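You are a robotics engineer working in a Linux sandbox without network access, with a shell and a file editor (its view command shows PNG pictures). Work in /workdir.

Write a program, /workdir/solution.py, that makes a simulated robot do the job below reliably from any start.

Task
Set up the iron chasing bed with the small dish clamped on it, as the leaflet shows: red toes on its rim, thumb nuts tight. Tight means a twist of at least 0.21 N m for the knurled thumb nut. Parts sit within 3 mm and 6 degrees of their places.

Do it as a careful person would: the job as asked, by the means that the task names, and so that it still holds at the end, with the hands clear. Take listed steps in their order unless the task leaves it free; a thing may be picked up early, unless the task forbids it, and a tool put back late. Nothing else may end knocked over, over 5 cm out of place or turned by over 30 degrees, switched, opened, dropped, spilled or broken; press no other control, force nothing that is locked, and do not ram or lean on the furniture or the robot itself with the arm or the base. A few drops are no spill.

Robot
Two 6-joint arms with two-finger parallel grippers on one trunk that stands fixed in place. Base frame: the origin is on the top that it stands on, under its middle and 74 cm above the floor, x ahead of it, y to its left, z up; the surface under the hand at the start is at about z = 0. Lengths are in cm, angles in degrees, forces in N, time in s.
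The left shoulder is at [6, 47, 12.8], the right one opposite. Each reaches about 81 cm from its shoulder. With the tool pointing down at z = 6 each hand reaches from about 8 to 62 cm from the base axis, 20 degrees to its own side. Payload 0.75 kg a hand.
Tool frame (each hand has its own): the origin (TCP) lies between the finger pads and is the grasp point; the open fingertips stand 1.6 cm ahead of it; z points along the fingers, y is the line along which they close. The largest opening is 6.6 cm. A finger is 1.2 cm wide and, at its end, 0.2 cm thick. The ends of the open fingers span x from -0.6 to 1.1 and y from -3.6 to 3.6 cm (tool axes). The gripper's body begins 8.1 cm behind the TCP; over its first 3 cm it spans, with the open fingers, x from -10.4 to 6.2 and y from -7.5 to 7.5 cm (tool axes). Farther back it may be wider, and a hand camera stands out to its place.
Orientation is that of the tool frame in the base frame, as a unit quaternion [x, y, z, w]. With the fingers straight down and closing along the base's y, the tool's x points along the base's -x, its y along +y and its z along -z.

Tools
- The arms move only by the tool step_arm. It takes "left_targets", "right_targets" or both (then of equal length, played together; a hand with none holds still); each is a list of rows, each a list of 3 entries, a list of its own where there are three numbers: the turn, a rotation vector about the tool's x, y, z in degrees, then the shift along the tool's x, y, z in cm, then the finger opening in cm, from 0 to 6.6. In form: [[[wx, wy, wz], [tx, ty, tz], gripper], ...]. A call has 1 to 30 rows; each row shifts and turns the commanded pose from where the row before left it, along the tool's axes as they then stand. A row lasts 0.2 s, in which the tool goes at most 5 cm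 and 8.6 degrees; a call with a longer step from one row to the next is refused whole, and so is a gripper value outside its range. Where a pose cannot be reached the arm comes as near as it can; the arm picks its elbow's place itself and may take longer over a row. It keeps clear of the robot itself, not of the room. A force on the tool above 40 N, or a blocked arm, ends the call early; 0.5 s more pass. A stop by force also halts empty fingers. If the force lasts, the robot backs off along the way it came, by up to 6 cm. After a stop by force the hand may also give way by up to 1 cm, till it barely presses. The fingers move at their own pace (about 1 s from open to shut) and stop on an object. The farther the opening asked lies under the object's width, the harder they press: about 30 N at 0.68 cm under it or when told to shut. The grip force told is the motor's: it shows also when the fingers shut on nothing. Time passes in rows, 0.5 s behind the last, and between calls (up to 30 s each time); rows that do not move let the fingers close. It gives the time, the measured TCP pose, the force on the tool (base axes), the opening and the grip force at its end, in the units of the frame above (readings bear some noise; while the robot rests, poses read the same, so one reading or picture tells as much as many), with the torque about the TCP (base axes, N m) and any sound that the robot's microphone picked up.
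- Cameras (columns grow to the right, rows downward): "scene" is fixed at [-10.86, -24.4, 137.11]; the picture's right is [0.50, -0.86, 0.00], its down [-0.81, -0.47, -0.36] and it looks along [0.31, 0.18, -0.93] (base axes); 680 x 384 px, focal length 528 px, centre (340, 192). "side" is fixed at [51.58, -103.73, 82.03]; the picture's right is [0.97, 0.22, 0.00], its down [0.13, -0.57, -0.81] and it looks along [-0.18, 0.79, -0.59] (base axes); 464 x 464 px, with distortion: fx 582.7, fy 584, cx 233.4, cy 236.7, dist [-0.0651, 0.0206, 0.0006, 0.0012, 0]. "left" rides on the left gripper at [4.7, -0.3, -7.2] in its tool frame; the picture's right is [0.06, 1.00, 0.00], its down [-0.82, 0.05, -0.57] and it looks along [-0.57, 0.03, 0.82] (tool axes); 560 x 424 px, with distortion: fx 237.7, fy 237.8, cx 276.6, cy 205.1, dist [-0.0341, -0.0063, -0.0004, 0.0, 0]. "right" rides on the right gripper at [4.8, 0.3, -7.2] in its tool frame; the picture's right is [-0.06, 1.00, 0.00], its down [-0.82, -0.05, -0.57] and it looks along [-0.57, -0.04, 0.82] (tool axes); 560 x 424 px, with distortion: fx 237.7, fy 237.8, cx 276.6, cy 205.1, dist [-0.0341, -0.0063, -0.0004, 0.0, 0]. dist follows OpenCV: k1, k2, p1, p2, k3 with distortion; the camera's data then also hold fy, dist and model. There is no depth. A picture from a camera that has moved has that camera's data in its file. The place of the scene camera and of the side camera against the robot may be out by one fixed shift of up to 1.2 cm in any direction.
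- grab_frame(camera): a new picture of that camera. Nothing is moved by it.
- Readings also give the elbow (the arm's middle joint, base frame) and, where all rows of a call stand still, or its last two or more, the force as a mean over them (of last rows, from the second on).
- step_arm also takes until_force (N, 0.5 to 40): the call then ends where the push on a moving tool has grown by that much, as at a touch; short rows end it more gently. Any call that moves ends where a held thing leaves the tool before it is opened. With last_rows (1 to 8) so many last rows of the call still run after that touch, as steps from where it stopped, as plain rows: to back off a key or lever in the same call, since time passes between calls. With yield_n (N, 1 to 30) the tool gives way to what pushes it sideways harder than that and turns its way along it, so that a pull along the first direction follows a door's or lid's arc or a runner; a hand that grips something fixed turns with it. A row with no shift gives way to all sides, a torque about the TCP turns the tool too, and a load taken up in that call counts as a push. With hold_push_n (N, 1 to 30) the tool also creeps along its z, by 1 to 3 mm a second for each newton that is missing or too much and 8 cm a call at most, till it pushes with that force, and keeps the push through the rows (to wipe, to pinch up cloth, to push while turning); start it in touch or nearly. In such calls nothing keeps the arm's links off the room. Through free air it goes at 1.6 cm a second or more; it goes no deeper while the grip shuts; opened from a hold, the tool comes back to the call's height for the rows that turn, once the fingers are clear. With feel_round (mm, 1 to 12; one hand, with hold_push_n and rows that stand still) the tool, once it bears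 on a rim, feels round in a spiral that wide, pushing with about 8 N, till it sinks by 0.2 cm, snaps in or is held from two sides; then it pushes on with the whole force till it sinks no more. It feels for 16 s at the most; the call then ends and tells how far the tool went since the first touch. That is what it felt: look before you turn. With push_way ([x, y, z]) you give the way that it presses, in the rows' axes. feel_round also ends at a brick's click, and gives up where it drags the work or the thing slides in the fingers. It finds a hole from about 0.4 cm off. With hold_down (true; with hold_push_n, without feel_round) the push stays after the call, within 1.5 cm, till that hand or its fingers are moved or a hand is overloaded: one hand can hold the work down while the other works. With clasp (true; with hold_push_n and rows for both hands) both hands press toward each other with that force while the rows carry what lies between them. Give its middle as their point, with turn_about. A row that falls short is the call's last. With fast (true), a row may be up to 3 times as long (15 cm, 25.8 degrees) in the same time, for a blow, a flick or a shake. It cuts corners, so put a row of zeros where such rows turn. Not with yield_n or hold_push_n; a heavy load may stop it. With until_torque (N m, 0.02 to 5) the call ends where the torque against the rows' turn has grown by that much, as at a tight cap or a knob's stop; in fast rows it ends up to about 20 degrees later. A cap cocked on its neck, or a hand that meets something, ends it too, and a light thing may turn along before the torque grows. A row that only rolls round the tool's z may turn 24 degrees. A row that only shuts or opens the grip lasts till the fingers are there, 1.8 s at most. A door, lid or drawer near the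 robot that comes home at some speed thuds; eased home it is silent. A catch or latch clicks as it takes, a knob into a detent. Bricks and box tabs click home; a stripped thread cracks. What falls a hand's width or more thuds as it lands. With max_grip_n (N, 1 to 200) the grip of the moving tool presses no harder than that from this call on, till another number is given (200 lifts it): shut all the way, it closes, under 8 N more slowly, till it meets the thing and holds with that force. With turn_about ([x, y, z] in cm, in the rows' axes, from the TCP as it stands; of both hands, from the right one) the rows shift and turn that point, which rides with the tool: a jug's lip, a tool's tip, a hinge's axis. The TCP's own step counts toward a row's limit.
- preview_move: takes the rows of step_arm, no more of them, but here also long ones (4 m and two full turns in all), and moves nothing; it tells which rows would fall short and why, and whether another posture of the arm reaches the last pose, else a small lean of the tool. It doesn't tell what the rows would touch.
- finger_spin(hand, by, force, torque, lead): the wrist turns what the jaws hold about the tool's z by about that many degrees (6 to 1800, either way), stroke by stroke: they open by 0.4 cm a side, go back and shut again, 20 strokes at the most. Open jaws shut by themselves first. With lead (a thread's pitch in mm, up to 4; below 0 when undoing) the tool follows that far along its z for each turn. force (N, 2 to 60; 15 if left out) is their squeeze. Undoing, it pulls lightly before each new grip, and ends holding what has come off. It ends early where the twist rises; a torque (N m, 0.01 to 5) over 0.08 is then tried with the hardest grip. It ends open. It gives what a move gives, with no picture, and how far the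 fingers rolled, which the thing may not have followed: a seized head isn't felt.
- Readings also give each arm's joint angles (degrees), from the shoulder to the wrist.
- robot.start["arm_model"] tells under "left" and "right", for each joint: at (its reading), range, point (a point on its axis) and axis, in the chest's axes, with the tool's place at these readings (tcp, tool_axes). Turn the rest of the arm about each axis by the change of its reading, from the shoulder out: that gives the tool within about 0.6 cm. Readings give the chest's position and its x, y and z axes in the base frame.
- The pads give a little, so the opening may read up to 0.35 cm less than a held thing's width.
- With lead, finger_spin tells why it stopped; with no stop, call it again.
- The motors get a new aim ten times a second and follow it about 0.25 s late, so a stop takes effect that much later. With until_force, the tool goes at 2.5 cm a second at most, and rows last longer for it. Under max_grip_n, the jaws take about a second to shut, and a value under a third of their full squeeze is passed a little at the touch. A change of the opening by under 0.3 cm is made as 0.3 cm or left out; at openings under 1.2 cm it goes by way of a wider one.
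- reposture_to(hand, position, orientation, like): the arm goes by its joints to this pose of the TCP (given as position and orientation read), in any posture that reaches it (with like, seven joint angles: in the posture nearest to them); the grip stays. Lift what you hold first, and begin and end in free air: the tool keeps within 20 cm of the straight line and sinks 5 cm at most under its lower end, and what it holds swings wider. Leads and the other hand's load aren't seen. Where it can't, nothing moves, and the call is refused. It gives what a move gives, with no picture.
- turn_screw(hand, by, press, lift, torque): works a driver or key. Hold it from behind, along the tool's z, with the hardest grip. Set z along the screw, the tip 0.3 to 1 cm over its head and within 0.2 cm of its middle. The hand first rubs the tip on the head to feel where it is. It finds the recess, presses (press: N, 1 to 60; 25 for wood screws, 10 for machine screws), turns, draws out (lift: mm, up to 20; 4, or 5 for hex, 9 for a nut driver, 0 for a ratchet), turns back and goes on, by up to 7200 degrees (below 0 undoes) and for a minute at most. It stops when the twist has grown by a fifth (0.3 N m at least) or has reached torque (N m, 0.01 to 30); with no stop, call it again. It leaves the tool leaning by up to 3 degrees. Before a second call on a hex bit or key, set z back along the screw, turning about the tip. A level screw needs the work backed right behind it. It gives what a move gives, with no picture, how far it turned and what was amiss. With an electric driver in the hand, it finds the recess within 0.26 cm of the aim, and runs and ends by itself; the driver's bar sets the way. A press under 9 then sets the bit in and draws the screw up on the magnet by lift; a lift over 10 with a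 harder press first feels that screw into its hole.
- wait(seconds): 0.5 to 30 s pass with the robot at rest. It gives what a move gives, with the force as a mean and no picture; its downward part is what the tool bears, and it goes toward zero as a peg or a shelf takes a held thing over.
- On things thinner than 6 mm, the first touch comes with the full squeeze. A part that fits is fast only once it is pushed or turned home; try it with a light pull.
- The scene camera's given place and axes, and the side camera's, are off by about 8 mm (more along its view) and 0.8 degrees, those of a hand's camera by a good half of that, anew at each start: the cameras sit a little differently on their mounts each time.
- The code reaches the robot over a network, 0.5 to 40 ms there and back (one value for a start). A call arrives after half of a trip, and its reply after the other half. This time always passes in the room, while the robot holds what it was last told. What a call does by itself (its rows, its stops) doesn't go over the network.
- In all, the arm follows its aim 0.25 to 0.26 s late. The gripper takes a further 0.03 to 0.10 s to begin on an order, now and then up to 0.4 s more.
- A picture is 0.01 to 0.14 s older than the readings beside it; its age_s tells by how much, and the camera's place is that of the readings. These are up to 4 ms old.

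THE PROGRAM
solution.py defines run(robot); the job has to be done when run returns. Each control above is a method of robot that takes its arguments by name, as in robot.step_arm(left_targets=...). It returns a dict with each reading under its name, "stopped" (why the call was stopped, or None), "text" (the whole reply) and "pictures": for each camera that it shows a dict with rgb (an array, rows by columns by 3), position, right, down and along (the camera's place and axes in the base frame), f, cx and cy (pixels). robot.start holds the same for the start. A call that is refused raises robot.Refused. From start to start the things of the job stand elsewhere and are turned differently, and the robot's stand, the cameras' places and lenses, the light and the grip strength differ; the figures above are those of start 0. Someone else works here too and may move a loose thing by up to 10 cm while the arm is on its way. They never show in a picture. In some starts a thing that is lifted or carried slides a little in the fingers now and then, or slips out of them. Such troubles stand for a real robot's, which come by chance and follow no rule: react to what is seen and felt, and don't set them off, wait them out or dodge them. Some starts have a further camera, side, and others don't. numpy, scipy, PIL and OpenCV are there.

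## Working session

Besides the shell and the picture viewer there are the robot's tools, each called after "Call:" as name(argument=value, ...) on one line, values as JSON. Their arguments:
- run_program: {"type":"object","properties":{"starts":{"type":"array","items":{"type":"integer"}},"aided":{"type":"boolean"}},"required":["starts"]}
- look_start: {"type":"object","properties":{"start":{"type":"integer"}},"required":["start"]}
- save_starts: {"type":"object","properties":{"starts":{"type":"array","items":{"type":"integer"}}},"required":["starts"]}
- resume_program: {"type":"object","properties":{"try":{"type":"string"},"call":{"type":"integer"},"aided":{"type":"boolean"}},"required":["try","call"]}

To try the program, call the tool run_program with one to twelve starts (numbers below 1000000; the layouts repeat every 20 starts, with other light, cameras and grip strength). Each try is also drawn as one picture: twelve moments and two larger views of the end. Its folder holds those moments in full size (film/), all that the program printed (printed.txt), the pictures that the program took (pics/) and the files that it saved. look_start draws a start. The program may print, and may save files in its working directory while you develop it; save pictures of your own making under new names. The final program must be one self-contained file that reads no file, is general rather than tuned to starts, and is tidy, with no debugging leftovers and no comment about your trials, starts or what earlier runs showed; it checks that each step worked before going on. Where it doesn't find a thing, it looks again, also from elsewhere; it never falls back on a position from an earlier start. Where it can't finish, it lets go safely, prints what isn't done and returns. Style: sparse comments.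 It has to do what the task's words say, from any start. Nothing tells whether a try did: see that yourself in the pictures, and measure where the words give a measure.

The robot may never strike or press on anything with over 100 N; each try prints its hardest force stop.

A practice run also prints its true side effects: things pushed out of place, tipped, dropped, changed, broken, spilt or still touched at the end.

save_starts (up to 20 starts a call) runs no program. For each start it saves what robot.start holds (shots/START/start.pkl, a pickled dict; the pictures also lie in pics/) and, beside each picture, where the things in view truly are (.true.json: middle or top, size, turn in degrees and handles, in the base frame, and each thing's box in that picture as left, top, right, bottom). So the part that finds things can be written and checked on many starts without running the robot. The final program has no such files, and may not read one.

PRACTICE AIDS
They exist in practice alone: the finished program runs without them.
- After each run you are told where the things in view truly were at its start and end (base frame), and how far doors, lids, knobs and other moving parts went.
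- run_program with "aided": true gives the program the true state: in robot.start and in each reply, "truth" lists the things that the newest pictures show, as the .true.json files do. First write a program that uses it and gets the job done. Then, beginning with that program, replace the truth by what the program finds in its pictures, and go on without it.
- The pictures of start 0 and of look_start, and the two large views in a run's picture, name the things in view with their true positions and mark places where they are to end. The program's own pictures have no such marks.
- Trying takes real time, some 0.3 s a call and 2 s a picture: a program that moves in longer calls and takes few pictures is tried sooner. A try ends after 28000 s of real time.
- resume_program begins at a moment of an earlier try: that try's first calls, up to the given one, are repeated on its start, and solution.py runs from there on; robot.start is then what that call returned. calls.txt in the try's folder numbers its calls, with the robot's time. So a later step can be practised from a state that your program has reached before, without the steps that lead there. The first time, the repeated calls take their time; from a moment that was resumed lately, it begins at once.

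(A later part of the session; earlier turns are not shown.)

```bash
cd /workdir; ls; ls dev dev/src; wc -l dev/src/*.py dev/*.py; cat dev/mk.sh; cat dev/src/a_geo.py dev/src/b_shapes.py
```

```text
dev
pics
runs
shots
solution.py
start0
dev:
core.py
dbg.py
hook.py
lib0.py
lib1.py
mk.sh
mont.py
old
simdry.py
src
vis0.py

dev/src:
a_geo.py
b_shapes.py
c_view.py
d_arm.py
e_calib.py
f_parts.py
g_room.py
h_job.py
    92 dev/src/a_geo.py
   116 dev/src/b_shapes.py
   128 dev/src/c_view.py
   145 dev/src/d_arm.py
    71 dev/src/e_calib.py
    56 dev/src/f_parts.py
   129 dev/src/g_room.py
   203 dev/src/h_job.py
   940 dev/core.py
    17 dev/dbg.py
   106 dev/hook.py
    33 dev/lib0.py
    77 dev/lib1.py
    12 dev/mont.py
    48 dev/simdry.py
    77 dev/vis0.py
  2250 total
#!/bin/bash
# builds dev/core.py from the pieces
cd /workdir/dev; cat src/[a-y]_*.py > core.py
"""Sets up the chasing bed: stake, ring, pillars, dish, clamp fingers and thumb nuts.

Lengths are in cm, angles in degrees, poses are 4 x 4 matrices. Both arms are first
calibrated on the bed; every part is then found by fitting its edges to hand camera pictures.
"""
import cv2
import numpy as np
from scipy.optimize import least_squares
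from scipy.spatial.transform import Rotation

X, Y, Z = np.eye(3)
BOARD_TOP, BED_TOP = 1.0, 2.6
STUD_RADIUS, GUIDE_RADIUS, STUD_HEIGHT, GUIDE_HEIGHT = 8.5, 11.0, 5.9, 5.0
TIP, WIDE = 1.6, 6.6


class Trouble(Exception):
    """A step did not work out."""


# ---------------------------------------------------------------- poses

def frame(turn=(0, 0, 0), at=(0, 0, 0)):
    turn, at = np.array(turn, float), np.asarray(at, float)
    pose = np.zeros(np.broadcast_shapes(turn.shape, at.shape)[:-1] + (4, 4))
    matrix = Rotation.from_rotvec(turn.reshape(-1, 3), degrees=True).as_matrix()
    pose[..., :3, :3] = matrix.reshape(turn.shape[:-1] + (3, 3))
    pose[..., :3, 3] = at
    pose[..., 3, 3] = 1
    return pose


def about(axis, angle):
    return frame(np.multiply.outer(angle, axis))


def shift(at):
    return frame(at=at)


def nudge(x):
    return frame(x[..., 3:6], x[..., :3])


def inv(pose):
    return np.linalg.inv(pose)


def apply(pose, points):
    return points @ np.swapaxes(pose[..., :3, :3], -1, -2) + pose[..., None, :3, 3]


def turn_of(pose):
    turn = Rotation.from_matrix(pose[..., :3, :3].reshape(-1, 3, 3)).as_rotvec(degrees=True)
    return turn.reshape(pose.shape[:-2] + (3,))


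def spot(pose):
    return pose[..., :3, 3]


def length(v):
    return np.linalg.norm(v, axis=-1)


def unit(v):
    return v / (length(v)[..., None] + 1e-12)


def angle(u, v):
    return np.degrees(np.arccos(np.clip((unit(u) * unit(v)).sum(-1), -1, 1)))


def heading(v):
    return np.degrees(np.arctan2(v[..., 1], v[..., 0]))


def radial(azimuth):
    a = np.radians(azimuth)
    return np.stack([np.cos(a), np.sin(a), 0 * a], -1)


def grid(*axes):
    return np.stack(np.meshgrid(*axes, indexing="ij"), -1).reshape(-1, len(axes))


def pairs(first, second):
    return (np.reshape(first, (-1, 1, 4, 4)) @ np.reshape(second, (1, -1, 4, 4))).reshape(-1, 4, 4)


DOWN = about(Y, 180.0)


# ---------------------------------------------------------------- shapes
# An edge is a row of point, tangent, outward direction, expected colour step and length.

ANY, LIGHTER, WARMER = np.zeros(3), np.ones(3) / 3, np.array([1.0, 0, -1.0])


def edge_rows(points, tangent, outward, step, each):
    rows = np.empty((len(points), 13))
    rows[:, :3], rows[:, 3:6], rows[:, 6:9], rows[:, 9:12], rows[:, 12] = points, tangent, outward, step, each
    return rows


def circle(radius, centre, step=ANY):
    n = int(np.clip(22 * radius ** 0.7, 12, 120))
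    out = radial(np.arange(n) * 360 / n)
    return edge_rows(centre + radius * out, np.cross(Z, out), out, step, 2 * np.pi * radius / n)


def line(start, end, outward, step=ANY, n=None):
    start, span = np.asarray(start, float), np.subtract(end, start)
    n = n or int(np.clip(3.5 * length(span) ** 0.7, 1, 60))
    return edge_rows(start + np.outer((np.arange(n) + 0.5) / n, span), unit(span), outward, step, length(span) / n)


class Lathe:
    """A solid of revolution about z, given by its outline as (radius, height) from the bottom up."""

    def __init__(self, outline, rims, bore=0.0, step=ANY):
        self.r, self.z = np.array(outline, float).T
        self.bore, self.step = bore, step
        self.radius, self.bottom, self.top = self.r.max(), self.z[0], self.z[-1]
        self.rims = np.vstack([circle(r, z * Z, *step) for r, z, *step in rims])
        self.hull = np.vstack([r * radial(np.arange(0, 360, 30 if r < 3 else 15)) + z * Z for r, z in outline])

    def gap(self, p):
        r, z = np.hypot(p[..., 0], p[..., 1]), p[..., 2]
        side = np.maximum(r - np.interp(z, self.z, self.r), self.bore - r if self.bore else -9)
        return np.maximum(side, np.maximum(self.bottom - z, z - self.top))

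    def edges(self, eye):
        rows = [self.rims]
        for r0, z0, r1, z1 in zip(self.r, self.z, self.r[1:], self.z[1:]):
            lean = (r0 + (r1 - r0) / max(z1 - z0, 1e-3) * (eye[2] - z0)) / (np.hypot(*eye[:2]) + 1e-9)
            if abs(lean) < 1 and z1 - z0 > 0.25:
                for out in radial(heading(eye) + np.degrees(np.arccos(lean)) * np.array([1, -1])):
                    rows.append(line(r0 * out + z0 * Z, r1 * out + z1 * Z, out, self.step))
        return np.vstack(rows)


class Slab:
    """A convex polygon, counter-clockwise, between two heights."""

    def __init__(self, corners, bottom, top, marks=(), step=ANY):
        self.corners = np.c_[corners, np.zeros(len(corners))]
        self.bottom, self.top, self.radius = bottom, top, length(self.corners).max()
        ends = np.roll(self.corners, -1, 0)
        self.normals = unit(np.cross(ends - self.corners, Z))
        self.rims = np.vstack([line(a + z * Z, b + z * Z, n, step) for z in (bottom, top)
                               for a, b, n in zip(self.corners, ends, self.normals)] + list(marks))
        self.hull = np.vstack([c + z * Z for z in (bottom, top) for c in (self.corners, (self.corners + ends) / 2)])

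    def gap(self, p):
        side = (p @ self.normals.T - (self.corners * self.normals).sum(1)).max(-1)
        return np.maximum(side, np.maximum(self.bottom - p[..., 2], p[..., 2] - self.top))

    def edges(self, eye):
        return self.rims


class Bed:
    """The disc with its pins; the origin is the middle of its face and x runs through a stud."""
    disc = Lathe([(12.2, -1.6), (12.2, 0)], [(12.2, 0, WARMER)])
    boss = Lathe([(0.5, 0), (0.5, 1.2)], [(0.42, 1.2)])
    stud = Lathe([(0.29, 0), (0.29, STUD_HEIGHT - 0.1)], [(0.22, STUD_HEIGHT)])
    guide = Lathe([(0.28, 0), (0.28, GUIDE_HEIGHT - 0.1)], [(0.2, GUIDE_HEIGHT)])

    def __init__(self, with_pins=True):
        self.pins = [(self.boss, np.zeros(3))] * with_pins
        for out in radial(np.arange(3 * with_pins) * 120):
            self.pins += [(self.stud, STUD_RADIUS * out), (self.guide, GUIDE_RADIUS * out)]

    def gap(self, p):
        return self.disc.gap(p)

    def edges(self, eye):
        rim = self.disc.rims.copy()
        facing = ((eye - rim[:, :3]) * rim[:, 6:9]).sum(1) / eye[2]
        rim[facing > 0, 9:12] = -LIGHTER
        rows = [rim[(facing < 0) | (facing > 0.25)]]
        for pin, foot in self.pins:
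            e = pin.edges(eye - foot)
            e = e[(e[:, 2] > 0.8) & (e[:, 6:9] @ unit((eye - foot) * [1, 1, 0]) < 0.2)]
            e[:, :3] += foot
            rows.append(e)
        return np.vstack(rows)


class Jaws:
    """The fingers' outline in the tool frame: the tip's two corners and a point up each side."""
    corners = np.array([[0.834, 0.032, 1.647], [-0.165, 0, 1.573], [1.764, 2.333, -3.352], [-2.572, 0.669, -4.852]])

    def __init__(self, opening):
        self.sides = [(self.corners + Y * opening / 2) * [1, s, 1] for s in (1, -1)]

    def gap(self, p):
        return np.ones(p.shape[:-1])

    def edges(self, eye):
        rows = []
        for (a, b, c, d), s in zip(self.sides, (1, -1)):
            rows += [line(a + 0.03 * (c - a), a + 0.9 * (c - a), Z, LIGHTER, 22),
                     line(b + 0.03 * (d - b), b + 0.9 * (d - b), -s * Y, LIGHTER, 22),
                     line(a + 0.2 * (b - a), a + 0.8 * (b - a), Z - s * Y, LIGHTER, 8)]
        return np.vstack(rows)
```

```bash
cd /workdir; cat dev/src/c_view.py dev/src/d_arm.py
```

```text
# ---------------------------------------------------------------- pictures

MARCH = np.r_[0.06, 0.15, 0.3, np.arange(0.5, 14, 0.4)]


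def sample(image, uv):
    uv = uv.astype(np.float32)
    return cv2.remap(image, uv[..., 0], uv[..., 1], cv2.INTER_LINEAR, borderMode=cv2.BORDER_REPLICATE)


def camera_of(picture):
    pose = shift(picture["position"])
    axes = np.array([picture["right"], picture["down"], picture["along"]]).T
    pose[:3, :3] = Rotation.from_matrix(axes).as_matrix()
    return pose


class View:
    """A hand camera picture together with the arm's joint readings."""

    def __init__(self, arm, picture, opening):
        self.arm, self.opening = arm, opening
        self.q = arm.joints(camera_of(picture) @ inv(arm.told_mount))[0]
        self.f = np.array([picture["f"], picture.get("fy", picture["f"])])
        self.c = np.array([picture["cx"], picture["cy"]])
        self.dist = np.array(picture.get("dist", np.zeros(5)), float)
        self.image = cv2.GaussianBlur(np.float32(picture["rgb"]), (0, 0), 0.6)
        self.size = np.array(self.image.shape[1::-1])
        self.update()

    def update(self):
        self.pose = self.arm.tool(self.q) @ self.arm.mount
        self.free = np.zeros(self.size[::-1], np.uint8)
        self.free[4:-4, 4:-4] = 1
        w, h = self.size
        for side, rim in zip(Jaws(self.opening).sides, (2 * w, -w)):
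            a, b, c, d = self.project(apply(inv(self.arm.mount), side))
            outline = np.int32([a, b, d, (d[0], h), (rim, h), (rim, c[1] - 12), c - (0, 2)])
            cv2.fillPoly(self.free, [outline], 0)
            cv2.polylines(self.free, [outline], True, 0, 5)

    def project(self, p):
        a = p[..., :2] / np.maximum(p[..., 2:], 0.05)
        k1, k2, p1, p2, k3 = self.dist
        r2 = np.minimum((a * a).sum(-1, keepdims=True), 3)
        scale = 1 + r2 * (k1 + r2 * (k2 + r2 * k3)) + 2 * (a @ [p2, p1])[..., None]
        return (a * scale + r2 * [p2, p1]) * self.f + self.c

    def pixel(self, points):
        return self.project(apply(inv(self.pose), points))

    def rays(self, uv):
        k = np.array([[self.f[0], 0, self.c[0]], [0, self.f[1], self.c[1]], [0, 0, 1]])
        a = cv2.undistortPoints(np.reshape(uv, (-1, 1, 2)).astype(float), k, self.dist).reshape(-1, 2)
        return unit(np.c_[a, np.ones(len(a))] @ self.pose[:3, :3].T)

    def shows(self, uv):
        at = np.clip(np.round(uv), 0, self.size - 1).astype(int)
        return self.free[at[..., 1], at[..., 0]] > 0

    def outline(self, shape, pose, others=()):
        """The shape's edges that nothing hides, with their pixels, normals and lengths in the picture."""
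        eye = spot(inv(pose))
        e = shape.edges(eye)
        way = unit(eye - e[:, :3])[:, None]
        seen = shape.gap(e[:, None, :3] + way * MARCH[:12, None]).min(1) > -0.015
        for other, place in others:
            ray = apply(inv(place) @ pose, e[:, None, :3] + way * MARCH[:, None])
            seen &= other.gap(ray).min(1) > 0.05
        e = e[seen]
        uv, ahead, beside = self.project(apply(pose, e[:, :3] + 0.01 * np.stack([0 * e[:, :3], e[:, 3:6], e[:, 6:9]])))
        normal = unit(ahead - uv)[:, ::-1] * [-1, 1]
        normal *= np.where((normal * (beside - uv)).sum(1) < 0, -1, 1)[:, None]
        return e, uv, normal, length(ahead - uv) * 100 * e[:, 12]

    def scan(self, uv, normal, step, reach):
        """The offset along each normal of the clearest edge within reach, and how clear it is."""
        k = np.arange(-reach - 1, reach + 1.01, 0.5)
        lanes = uv[:, None] + normal[:, None] * k[:, None]
        profile = sum(sample(self.image, lanes + j * normal[:, None, ::-1] * [-1, 1]) for j in (-1, 0, 1)) / 3
        slope, level = profile[:, 2:] - profile[:, :-2], profile[:, 1:-1] + 25
        signed = step.any(1)[:, None]
        contrast = np.where(signed, (slope / level * step[:, None]).sum(2), length(slope / level) / 1.6)
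        rise = np.where(signed & (abs(step.sum(1, keepdims=True)) < 0.1), contrast, length(slope))
        low, mid, high = rise[:, :-2], rise[:, 1:-1], rise[:, 2:]
        offset = k[2:-2] + 0.25 * (low - high) / np.minimum(low - 2 * mid + high, -1e-6)
        contrast = np.maximum(contrast[:, 1:-1], 0) * (mid >= low) * (mid >= high)
        best = np.argmax(np.sqrt(contrast) * np.exp(-0.5 * (k[2:-2] / (reach * 0.7 + 0.4)) ** 2), 1)
        offset, contrast = (a[np.arange(len(uv)), best] for a in (offset, contrast))
        return np.where(contrast > 0, offset, 0), contrast ** 2 / (contrast ** 2 + 0.05 ** 2)

    def match(self, shape, pose, reach, others=()):
        e, uv, normal, span = self.outline(shape, pose, others)
        keep = self.shows(uv) | isinstance(shape, Jaws)
        e, uv, normal, span = e[keep], uv[keep], normal[keep], span[keep]
        offset, clear = self.scan(uv, normal, e[:, 9:12], reach) if len(e) else (span, span)
        return e[:, :3], uv + normal * offset[:, None], normal, clear, np.minimum(span, 4) / 4


def fit(shape, views, poses_of, x, sigma, reaches, others=None, mean=None):
    """Adjusts x until the shape's edges, at poses_of(x) in the views' camera frames, meet the pictures'.

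    Gives x, the share of the edges that were found, their amount, and the covariance of x.
    """
    x = np.array(x, float)
    mean = x.copy() if mean is None else mean
    prior = np.diag(1 / np.square(sigma))
    for reach in reaches:
        poses = poses_of(x + 1e-3 * np.eye(len(x) + 1, len(x), -1))
        errors, clear, weight = [], [], []
        for i, view in enumerate(views):
            near = [(s, inv(view.pose) @ place) for s, place in others or ()]
            points, uv, normal, c, w = view.match(shape, poses[0, i], reach, near)
            errors.append(((view.project(apply(poses[:, i], points)) - uv) * normal).sum(-1))
            clear.append(c)
            weight.append(w)
        errors, clear, weight = np.hstack(errors), np.hstack(clear), np.hstack(weight)
        slope, change = (errors[1:] - errors[0]).T / 1e-3, np.zeros(len(x))
        for _ in range(5):
            miss = errors[0] + slope @ change
            w = clear * weight / (1 + (miss / (0.25 * reach + 0.1)) ** 2)
            information = slope.T @ (slope * w[:, None]) + prior
            change = -np.linalg.solve(information, slope.T @ (w * errors[0]) + prior @ (x - mean))
        x += change
    found = (weight * clear * np.exp(-(miss / 0.9) ** 2)).sum()
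    return x, found / (weight.sum() + 3), weight.sum(), inv(information)


# ---------------------------------------------------------------- arms

class Arm:
    """One arm. Joints: azimuth, upper arm from the vertical, elbow, forearm roll, wrist pitch, tool roll."""
    # Spread of the joint offsets, the base's shift and tilt, and the tool's shift and tilt.
    SPREAD = np.array([2.5] * 6 + [1.0] * 3 + [0.7] * 2 + [0.12] * 3 + [0.4] * 2)

    def __init__(self, robot, side):
        self.robot, self.side = robot, side
        model = robot.start["arm_model"][side]
        points = np.array(model["point"] + [model["tcp"]]) + robot.start["chest position"]
        self.shoulder = points[1]
        self.upper, self.fore, self.hand = length(np.diff(points[[1, 3, 5, 7]], axis=0))
        self.errors = np.zeros(len(self.SPREAD))
        self.read(robot.start)
        self.told_mount = self.mount = inv(self.reading) @ camera_of(robot.start["pictures"][side])
        self.aim, self.grip, self.load = self.reading, WIDE, None
        # Per joint, the middle and half width of the band of aims in which friction holds it still.
        self.band = np.array([[0, -0.3, 0.2, 0, -0.1, 0], [0.22, 0.8, 0.55, 0.25, 0.22, 0.22]]).T
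        self.doubt = np.tile(np.diag([0.1, 0.03]), (6, 1, 1))

    def read(self, reply):
        self.reply = reply
        self.reading = shift(reply[self.side + "_position"])
        self.reading[:3, :3] = Rotation.from_quat(reply[self.side + "_orientation"]).as_matrix()
        self.q = self.joints(self.reading)[0]
        self.opening = reply[self.side + "_opening"]

    def forward(self, q):
        q = np.moveaxis(q, -1, 0)
        elbow = shift(self.shoulder) @ about(Z, q[0]) @ about(Y, q[1]) @ shift(Z * self.upper)
        wrist = elbow @ about(Y, q[2]) @ shift(Z * self.fore)
        return wrist @ about(Z, q[3]) @ about(Y, q[4]) @ about(Z, q[5]) @ shift(Z * self.hand)

    def joints(self, pose):
        w = spot(pose) - self.hand * pose[..., :3, 2] - self.shoulder
        cosine = ((w * w).sum(-1) - self.upper ** 2 - self.fore ** 2) / (2 * self.upper * self.fore)
        elbow = np.arccos(np.clip(cosine, -1, 1))
        upper = angle(w, Z) - np.degrees(np.arctan2(self.fore * np.sin(elbow), self.upper + self.fore * np.cos(elbow)))
        m = about(Y, -upper - np.degrees(elbow)) @ about(Z, -heading(w)) @ pose
        q = np.stack([heading(w), upper, np.degrees(elbow), heading(m[..., :3, 2]), angle(m[..., :3, 2], Z),
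                      heading(m[..., 2, :3] * [-1, 1, 1])], -1)
        return q, cosine < 1

    def ends(self, errors):
        level = np.zeros_like(errors[..., :1])
        base = frame(np.concatenate([errors[..., 9:11], level], -1), errors[..., 6:9])
        tip = frame(np.concatenate([errors[..., 14:16], level], -1), errors[..., 11:14])
        return shift(self.shoulder) @ base @ shift(-self.shoulder), tip

    def tool(self, q=None, errors=None):
        """Where the tool truly is at these joint readings."""
        errors = self.errors if errors is None else errors
        base, tip = self.ends(errors)
        return base @ self.forward((self.q if q is None else q) + errors[..., :6]) @ tip

    def solve(self, pose):
        """The joint readings that truly bring the tool to this pose, and whether the arm can take them."""
        base, tip = self.ends(self.errors)
        q, ok = self.joints(inv(base) @ pose @ inv(tip))
        q = q - self.errors[:6]
        return q, ok & (q > [-120, -60, 12, -130, 14, -168]).all(-1) & (q < [120, 78, 155, 130, 122, 168]).all(-1)

    def look(self):
        picture = self.robot.grab_frame(camera=self.side)["pictures"][self.side]
        view = View(self, picture, self.opening)
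        return view

    def send(self, aims, **options):
        rows = []
        for aim in aims:
            step = inv(self.aim) @ aim
            n = int(max(length(spot(step)) / 4.8, length(turn_of(step)) / 8.3)) + 1
            part = frame(turn_of(step) / n)
            rows += [[turn_of(part).tolist(), (spot(step) / n @ np.linalg.matrix_power(part, i)[:3, :3]).tolist(), self.grip]
                     for i in range(n)]
            self.aim = aim
        for i in range(0, len(rows), 30):
            self.read(self.robot.step_arm(**{self.side + "_targets": rows[i:i + 30]}, **options))
            if self.reply["stopped"] or "out of reach" in self.reply["text"]:
                self.forget_aim()
                raise Trouble(f"the {self.side} arm was stopped: {self.reply['stopped'] or 'out of reach'}")

    def forget_aim(self):
        self.aim = self.reading
        self.doubt[:, 0, 0] += self.band[:, 1] ** 2

    def follow(self, path, speed=3.5, free=True):
        """Runs through joint readings, leading each joint by its friction, and then eases off."""
        path = np.vstack([self.q, path])
        poses = self.forward(path)
        steps = inv(poses[:-1]) @ poses[1:]
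        clock = np.r_[0, np.cumsum(np.maximum(length(spot(steps)) / speed, length(turn_of(steps)) / 6.5) + 1e-6)]
        n = int(clock[-1] + (2.6 if clock[-1] > 0.5 else 1))
        pace = np.minimum(np.minimum(np.arange(n), np.arange(n)[::-1]) + 1, 2.5)
        start, at, way, aims = self.q, self.q, np.zeros(6), []
        for tick in np.cumsum(pace) / pace.sum() * clock[-1]:
            q = np.array([np.interp(tick, clock, joint) for joint in path.T])
            moves = abs(q - at) > [0.02, 0.02, 0.03, 0.05, 0.05, 0.12]
            at, way = np.where(moves, q, at), np.where(moves, np.sign(q - at), way)
            aims.append(at + self.band[:, 0] + way * self.band[:, 1])
        self.send(self.forward(np.array(aims + aims[-1:] * 2 + [at + self.band[:, 0]])))
        self.doubt += np.diag([4e-4, 1e-4]) + np.diag([2e-5, 4e-6]) * min(abs(at - start)[:3].sum(), 60) ** 2
        for j in np.flatnonzero(way * free):
            stuck = (self.q[j] - start[j]) / (at[j] - start[j] + 1e-9) < 0.3 and abs(at[j] - start[j]) < 0.5
            surprise = np.clip(at[j] - self.q[j] + 0.15 * stuck * way[j] * self.band[j, 1], -1.2, 1.2)
            h = np.array([1, way[j]])
            gain = self.doubt[j] @ h / (h @ self.doubt[j] @ h + 0.04 ** 2)
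            self.band[j] += gain * surprise
            self.band[j, 1] = np.clip(self.band[j, 1], 0.05, 2.5)
            self.doubt[j] -= np.outer(gain, h @ self.doubt[j])

    def line(self, start, end):
        """Joint readings along a straight way of the tool."""
        step = inv(start) @ end
        n = int(max(length(spot(step)) / 0.8, length(turn_of(step)) / 3)) + 1
        share = np.linspace(0, 1, n + 1)[1:, None]
        return self.solve(start @ frame(share * turn_of(step), share * spot(step)))

    def slide(self, pose, speed=1.0, free=True):
        path, ok = self.line(self.tool(), pose)
        if not ok[-1]:
            raise Trouble(f"the {self.side} arm cannot reach that far")
        self.follow(path, speed, free)

    def settle(self, pose, within=0.1, height=0.15, tries=8):
        """Corrects the tool's place; small sideways errors are left to the wrist, which moves finest."""
        for _ in range(tries):
            now = self.tool()
            error = spot(pose) - spot(now)
            if abs(error[2]) > height or length(error) > 0.35 or length(turn_of(inv(now) @ pose)) > 1.2:
                self.slide(pose)
            elif length(error[:2]) > within:
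                slope = (spot(self.tool(self.q + np.eye(6)[3:5] * 0.01)) - spot(now)).T[:2] / 0.01
                change = np.linalg.solve(slope.T @ slope + 1e-3 * np.eye(2), slope.T @ error[:2])
                self.follow([self.q + np.r_[0, 0, 0, change, 0]])
            else:
                break

    def set_grip(self, opening, **options):
        rows = 2 + int(abs(opening - self.opening) / 1.5)
        self.grip = float(np.clip(opening, 0, WIDE))
        self.send([self.aim] * rows, **options)
```

```bash
cd /workdir; cat dev/src/e_calib.py dev/src/f_parts.py dev/src/g_room.py
```

```text
# ---------------------------------------------------------------- calibration

def find_bed(view):
    """The middle of the large grey disc, as it appears from this view."""
    xs, ys = np.arange(0, 70, 0.5), np.arange(-40, 45, 0.5)
    uv = view.pixel(grid(xs, ys, [BED_TOP])).reshape(len(xs), len(ys), 2)
    colour = np.log(sample(view.image, uv) + 10)
    seen, warmth = np.float32(view.shows(uv)), np.clip(colour @ WARMER, -0.2, 0.6).astype(np.float32)
    r = length(grid(*[np.arange(-15, 15.1, 0.5)] * 2)).reshape(61, 61)
    means, shares = [], []
    for band in ((r > 8) & (r < 11.7), (r > 12.7) & (r < 14.7)):
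        kernel = np.float32(band / band.sum())
        shares.append(cv2.filter2D(seen, -1, kernel, borderType=cv2.BORDER_CONSTANT))
        means.append(cv2.filter2D(seen * warmth, -1, kernel, borderType=cv2.BORDER_CONSTANT) / (shares[-1] + 1e-3))
    score = (means[1] - means[0]) * np.minimum(np.minimum(*shares) / 0.5, 1) ** 2
    i, j = np.unravel_index(score.argmax(), score.shape)
    return np.array([xs[i], ys[j], BED_TOP]), score.max()


def fit_mount(arm, views):
    """Finds how the camera sits on the hand from the fingers' outline."""
    def poses_of(x):
        return np.repeat(inv(arm.told_mount @ nudge(x))[:, None], len(views), 1)

    tries = [fit(Jaws(WIDE), views, poses_of, [0, 0, depth, 0, 0, 0], [0.6] * 6, (24, 16, 8, 4, 2, 2), mean=np.zeros(6))
             for depth in (0, -0.7, 0.7)]
    x, share = max(tries, key=lambda t: t[1])[:2]
    arm.mount = arm.told_mount @ nudge(x)
    return share


def calibrate(arm, views, bed, bed_known):
    """Fits the arm's errors, and the bed's pose unless it is known, to pictures of the bed."""
    q, n = np.array([v.q for v in views]), len(arm.SPREAD)
    sigma = np.r_[arm.SPREAD, [1e-4] * 3 if bed_known else [5, 5, 20]]

    def bed_at(x):
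        return shift(x[..., n:] * [1, 1, 0]) @ bed @ about(Z, x[..., -1])

    def poses_of(x):
        return inv(arm.tool(q, x[:, None, :n]) @ arm.mount) @ bed_at(x)[:, None]

    def miss(x):
        error = views[0].project(spot(poses_of(x[None])[0])) - middles
        return np.r_[error.ravel() / 5, x / sigma]

    middles = np.array([v.pixel(find_bed(v)[0][None])[0] for v in views])
    x, zero = least_squares(miss, np.zeros(n + 3), loss="soft_l1", x_scale=sigma).x, np.zeros(n + 3)
    x = fit(Bed(False), views, poses_of, x, sigma, (16, 12, 8, 5, 3, 2), mean=zero)[0]
    if not bed_known:
        turns = np.arange(-60, 60, 0.5)
        clear = [sum(pin_evidence(v, p @ about(Z, t)) for v, p in zip(views, poses_of(x[None])[0])) for t in turns[::2]]
        x[-1] = zero[-1] = x[-1] + turns[::2][np.argmax(clear)]
    tries = []
    for t in (0, -1.2, 1.2, -2.4, 2.4) if bed_known else (0,):
        turned = x.copy()
        turned[0] += t
        turned[6:8] += (spot(bed) - arm.shoulder - about(Z, t)[:3, :3] @ (spot(bed) - arm.shoulder))[:2]
        tries.append(fit(Bed(), views, poses_of, turned, sigma, (4, 3, 2, 2), mean=zero))
    x, share = max(tries, key=lambda t: t[1])[:2]
    arm.errors = x[:n]
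    for view in views:
        view.update()
    return bed_at(x), share


def pin_evidence(view, pose):
    _, uv, _, clear, weight = view.match(Bed(), pose, 2)
    return (clear * weight).sum()


# ---------------------------------------------------------------- parts

class Kind:
    """A kind of part. Its origin is its middle and z points up once it is assembled."""

    def __init__(self, name, shape, holds, flips=False, keyed=False):
        self.name, self.shape, self.keyed = name, shape, keyed
        self.turns = about(Z, [0.0] if keyed else np.arange(0, 360, 15.0))
        if flips:
            self.turns = pairs(self.turns, about(X, [0.0, 180.0]))
        # A grasp is the tool's pose on the part; holds give the frame between the pads, width and depths.
        pitches = np.r_[0, [s * p for p in (3, 6, 10, 15, *np.arange(22.5, 136, 7.5)) for s in (1, -1)]]
        self.grasps, self.widths, self.costs = map(np.array, zip(*[
            (hold @ DOWN @ about(Y, pitch) @ shift([-ahead, 0, -depth]), width, cost + 0.5 * i)
            for hold, width, ahead, depths, cost in holds for i, depth in enumerate(depths) for pitch in pitches]))


def both_ways(hold, *rest):
    return [(hold @ about(Z, turn), *rest) for turn in (0, 180)]


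STUD_HOLE = 0.55
STAKE = Kind("stake", Lathe([(2.2, -0.8), (2.2, 0.4), (2.05, 0.8)], [(2.05, 0.8), (2.2, -0.8)]),
             [(shift(-0.1 * Z), 4.4, 0.25, (0.8, 1.15, 1.45), 0)])
RING = Kind("ring", Lathe([(4.46, -0.8), (4.46, 0.8)], [(r, z) for r in (4.46, 2.27) for z in (-0.8, 0.8)], bore=2.27),
            both_ways(shift([0, 3.37, 0.45]), 2.2, 0.3, (1.2,), 0))
PILLAR = Kind("pillar", Lathe([(1.0, -1.8), (1.0, 1.8)], [(r, z, step) for r, step in ((0.98, ANY), (0.32, LIGHTER))
                                                         for z in (-1.8, 1.8)], step=LIGHTER),
              [(shift(0.8 * Z), 2.0, 0.25, (0.5, 0.9, 1.25), 0), (shift(0 * Z), 2.0, 0.25, (0.9, 1.25), 1)], flips=True)
DISH = Kind("dish", Lathe([(6.4, -1.0), (7.33, 0.65), (7.33, 1.0)], [(7.35, 1.0), (6.83, 1.0), (6.44, -1.0)], bore=6.6),
            both_ways(shift([0, 6.8, 0.3]) @ about(X, -12), 0.6, 0.3, (0.8, 1.1), 0))
FINGER = Kind("clamp finger", Slab(
    [(-2.85, -0.99), (1.68, -0.99), (2.85, -0.5), (2.85, 0.5), (1.68, 0.99), (-2.85, 0.99)], -0.45, 0.45,
    [circle(0.37, np.array([x, 0, z]), LIGHTER) for x in (STUD_HOLE, STUD_HOLE - 2.5) for z in (-0.45, 0.45)]
    + [line((1.68, -1, z), (1.68, 1, z), X, WARMER) for z in (-0.45, 0.45)]),
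    both_ways(shift(-0.6 * X), 2.0, 0.3, (1.3, 1.5), 0) + both_ways(about(Z, 90), 5.7, 0.3, (1.3, 1.5), 4),
    flips=True, keyed=True)
NUT = Kind("thumb nut", Lathe([(0.77, -0.85), (0.77, -0.39), (1.39, -0.16), (1.39, 0.75), (1.31, 0.85)],
                              [(1.31, 0.85), (1.39, -0.16), (0.77, -0.85), (0.77, -0.39), (0.33, 0.85, LIGHTER),
                               (0.33, -0.85, LIGHTER)]),
           [(shift(0.33 * Z), 2.78, 0.05, (1.05, 1.3, 1.5), 0)])
KINDS = {STAKE: 1, RING: 1, PILLAR: 3, DISH: 1, FINGER: 3, NUT: 3}
BOARD = Slab([(-15, -38), (15, -38), (15, 38), (-15, 38)], 0, BOARD_TOP)


class Part:
    def __init__(self, kind, pose):
        self.kind, self.shape, self.pose, self.placed = kind, kind.shape, pose, False


def upright(pose):
    """The pose of a round part, turned about its axis so that its y is level."""
    axis = pose[:3, 2]
    return shift(spot(pose)) @ about(Z, heading(axis)) @ about(Y, angle(axis, Z))


# ---------------------------------------------------------------- free space

def hand_spheres():
    """The hand as spheres (x, y, z, radius), and the way each moves as the fingers open."""
    rows = []
    for z, back, front, thick, r in ((1.58, -0.15, 0.85, 0.2, 0.05), (1.0, -0.4, 0.95, 0.45, 0.1), (0.2, -0.6, 1.1, 0.75, 0.2),
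                                     (-1.0, -0.9, 1.1, 1.1, 0.4), (-2.5, -1.3, 1.2, 1.6, 0.7), (-4.5, -1.8, 1.2, 2.4, 1.1),
                                     (-6.5, -2.0, 1.5, 2.8, 1.5)):
        rows += [(x, s * y, z, r, s / 2) for x in (back, (back + front) / 2, front) for y in (r, thick) for s in (1, -1)]
    rows += [(x, y, -9.5, 2.0, 0) for x in (-2.4, 0, 2.4) for y in (-6.2, -3, 0, 3, 6.2)]
    rows += [(5.2, y, -7.9, 1.7, 0) for y in (-0.8, 0.8)] + [(0, 0, z, 4.0, 0) for z in (-14, -19)]
    rows += [(x, y, z, 2.0, 0) for x, z in ((-6.5, -10.5), (-9.2, -10.0), (-9.8, -13)) for y in (-1.2, 1.2)]
    rows = np.array(rows)
    return rows[:, :3], rows[:, 3], np.outer(rows[:, 4], Y)


class Leaflet:
    """The room taken by the leaflet, which leans back from its foot along y."""
    radius = 99

    def gap(self, p):
        return np.maximum(np.maximum(0.45 * p[..., 2] - 0.89 * p[..., 0], abs(p[..., 1]) - 27), p[..., 2] - 27)


class Room:
    """What stands on the table, and how far a hand keeps from it."""
    points, radii, spread = hand_spheres()
    post = Lathe([(6, 0), (6, 12), (4.5, 14), (4.5, 90)], [(6, 0)])
    foot = Lathe([(11, 0), (11, 2.5), (8, 2.6), (8, 17)], [(11, 0)])

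    def __init__(self, arms):
        self.fixed = [(self.post, np.eye(4))] + [(self.foot, shift(a.shoulder * [1, 1, 0])) for a in arms]
        self.bed = self.board = self.leaflet = None
        self.parts = []

    def solids(self, without=None):
        solids = self.fixed + [(p.shape, p.pose) for p in self.parts if p is not without]
        if self.bed is not None:
            solids += [(Bed.disc, self.bed)] + [(pin, self.bed @ shift(foot)) for pin, foot in Bed().pins]
        return solids + [(s, pose) for s, pose in ((BOARD, self.board), (Leaflet(), self.leaflet)) if pose is not None]

    def gap(self, points, radii, without=None):
        gap = (points[..., 2] - radii).min(-1)
        flat = points.reshape(-1, 3)
        for shape, pose in self.solids(without):
            near = length(flat[:, :2] - pose[:2, 3]) < shape.radius + 7
            if near.any():
                each = np.full(len(flat), 9.0)
                each[near] = shape.gap(apply(inv(pose), flat[near]))
                gap = np.minimum(gap, (each.reshape(points.shape[:-1]) - radii).min(-1))
        return gap

    def clearance(self, arm, q, tools, opening, without=None, carried=None):
        points = apply(tools, self.points + np.multiply.outer(opening, self.spread))
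        gap = self.gap(points, self.radii, without)
        if carried is not None:
            gap = np.minimum(gap, self.gap(apply(tools @ carried, without.shape.hull), 0.4, without))
        wrist = spot(tools) - arm.hand * tools[:, :3, 2]
        elbow = arm.shoulder + arm.upper * (about(Z, q[:, 0]) @ about(Y, q[:, 1]))[:, :3, 2]
        along = unit(elbow - wrist)[:, None]
        housing = points[:, -6:] - wrist[:, None]
        off_forearm = length(housing - np.maximum((housing * along).sum(-1, keepdims=True), 0) * along).min(1) - 4.8
        gap = np.minimum(gap, self.gap(wrist[:, None] + along * np.array([[6], [13], [20]]), 3.5, without))
        out = radial(q[:, 0])
        rear = arm.shoulder - out * (arm.upper * np.sin(np.radians(11.2 - q[:, 1])) + 3.5)[:, None]
        walls = np.minimum(np.minimum(59.5 - abs(rear[:, 1]) - 5 * abs(out[:, 0]), rear[:, 0] + 14),
                           59 - (abs(points[..., 1]) + self.radii).max(1))
        return np.minimum(gap, np.minimum(off_forearm, walls))

    def cost(self, arm, tools, opening, without=None, comfort=0.3, backs=(0,)):
        """How awkward each tool pose is, also when drawn back; infinite where it cannot be taken."""
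        q, ok = arm.solve(tools)
        tilt = angle(tools[:, :3, 2], -Z)
        ok &= tilt < 58
        cost = np.where(ok, (tilt / 22) ** 2 + (np.maximum(26 - q[:, 2], 0) / 10) ** 2 + (np.maximum(35 - q[:, 4], 0) / 10) ** 2
                        + (q[:, 3] / 70) ** 2 + (q[:, 5] / 150) ** 2, np.inf)
        opening = np.broadcast_to(opening, cost.shape)
        for back in backs:
            for rows in np.array_split(np.flatnonzero(cost < np.inf), len(cost) // 2000 + 1):
                drawn = tools[rows] @ shift(-back * Z)
                q, ok = arm.solve(drawn) if len(rows) else (None, rows > 0)
                gap = self.clearance(arm, q, drawn, opening[rows], without) if len(rows) else rows
                cost[rows] += np.where(ok & (gap > -0.15), 4 * np.maximum(1 - gap / comfort, 0) ** 2, np.inf)
        return cost

    def way(self, arm, goal):
        """Joint readings that take the hand to the goal, over the top of what lies between."""
        start, options = arm.tool(), []
        part, carried = arm.load or (None, None)
        end = arm.solve(goal)[0]

        def over(pose, height):
            offset = (spot(pose) - arm.shoulder) * [1, 1, 0]
            rise = max(height - pose[2, 3], 0)
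            for outward in (0, 0.3, 0.7):
                top = shift(Z * rise + unit(offset) * np.sign(40 - length(offset)) * outward * rise) @ pose
                path, ok = arm.line(pose, top)
                if ok.all() and self.clearance(arm, path[-1:], top[None], arm.grip, part)[0] > 0:
                    return path
            return arm.solve(pose)[0][None]

        for height in (0, 8, 13.5, 17, 22):
            up, down = over(start, height), over(goal, height)[::-1]
            for pull in (0, 1):
                share = np.linspace(0, 1, int(abs(down[0] - up[-1]).max() / 2.5) + 3)[1:, None]
                middle = up[-1] + share * (down[0] - up[-1])
                middle[:, 1:3] += pull * np.sin(np.pi * share) * ([15, 70] - middle[:, 1:3])
                path = np.vstack([arm.q, up, middle, down, end])
                tools = arm.tool(path)
                gap = self.clearance(arm, path, tools, arm.grip, part, carried)
                from_ends = length(spot(tools)[:, None] - spot(tools[[0, -1]]))
                needed = np.minimum(1.6, (np.minimum(gap[[0, -1]], 0.5) - 0.15 + 0.15 * from_ends).min(1))
                options.append(((needed - gap).max(), len(options), path))
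                if options[-1][0] <= 0:
                    return path
        short, _, path = min(options)
        if short > 1.3:
            raise Trouble(f"no free way for the {arm.side} arm")
        return path

    def viewpoints(self, arm, target, distances):
        """Tool poses whose camera has the target just above the fingertips, with their costs."""
        turns = grid(np.arange(-150, 151, 30), np.arange(-36, 37, 12), np.arange(-24, 25, 12))
        tools = about(Z, heading(target - arm.shoulder)) @ about(Y, turns[:, 1]) @ about(X, turns[:, 2]) @ about(Z, turns[:, 0]) @ DOWN
        tools = pairs(shift(target) @ tools, shift(-spot(arm.mount) - np.outer(distances, unit(np.array([-0.34, 0, 0.94])))))
        cost = self.cost(arm, tools, WIDE, comfort=2.5)
        return tools[cost < 12], cost[cost < 12]
```

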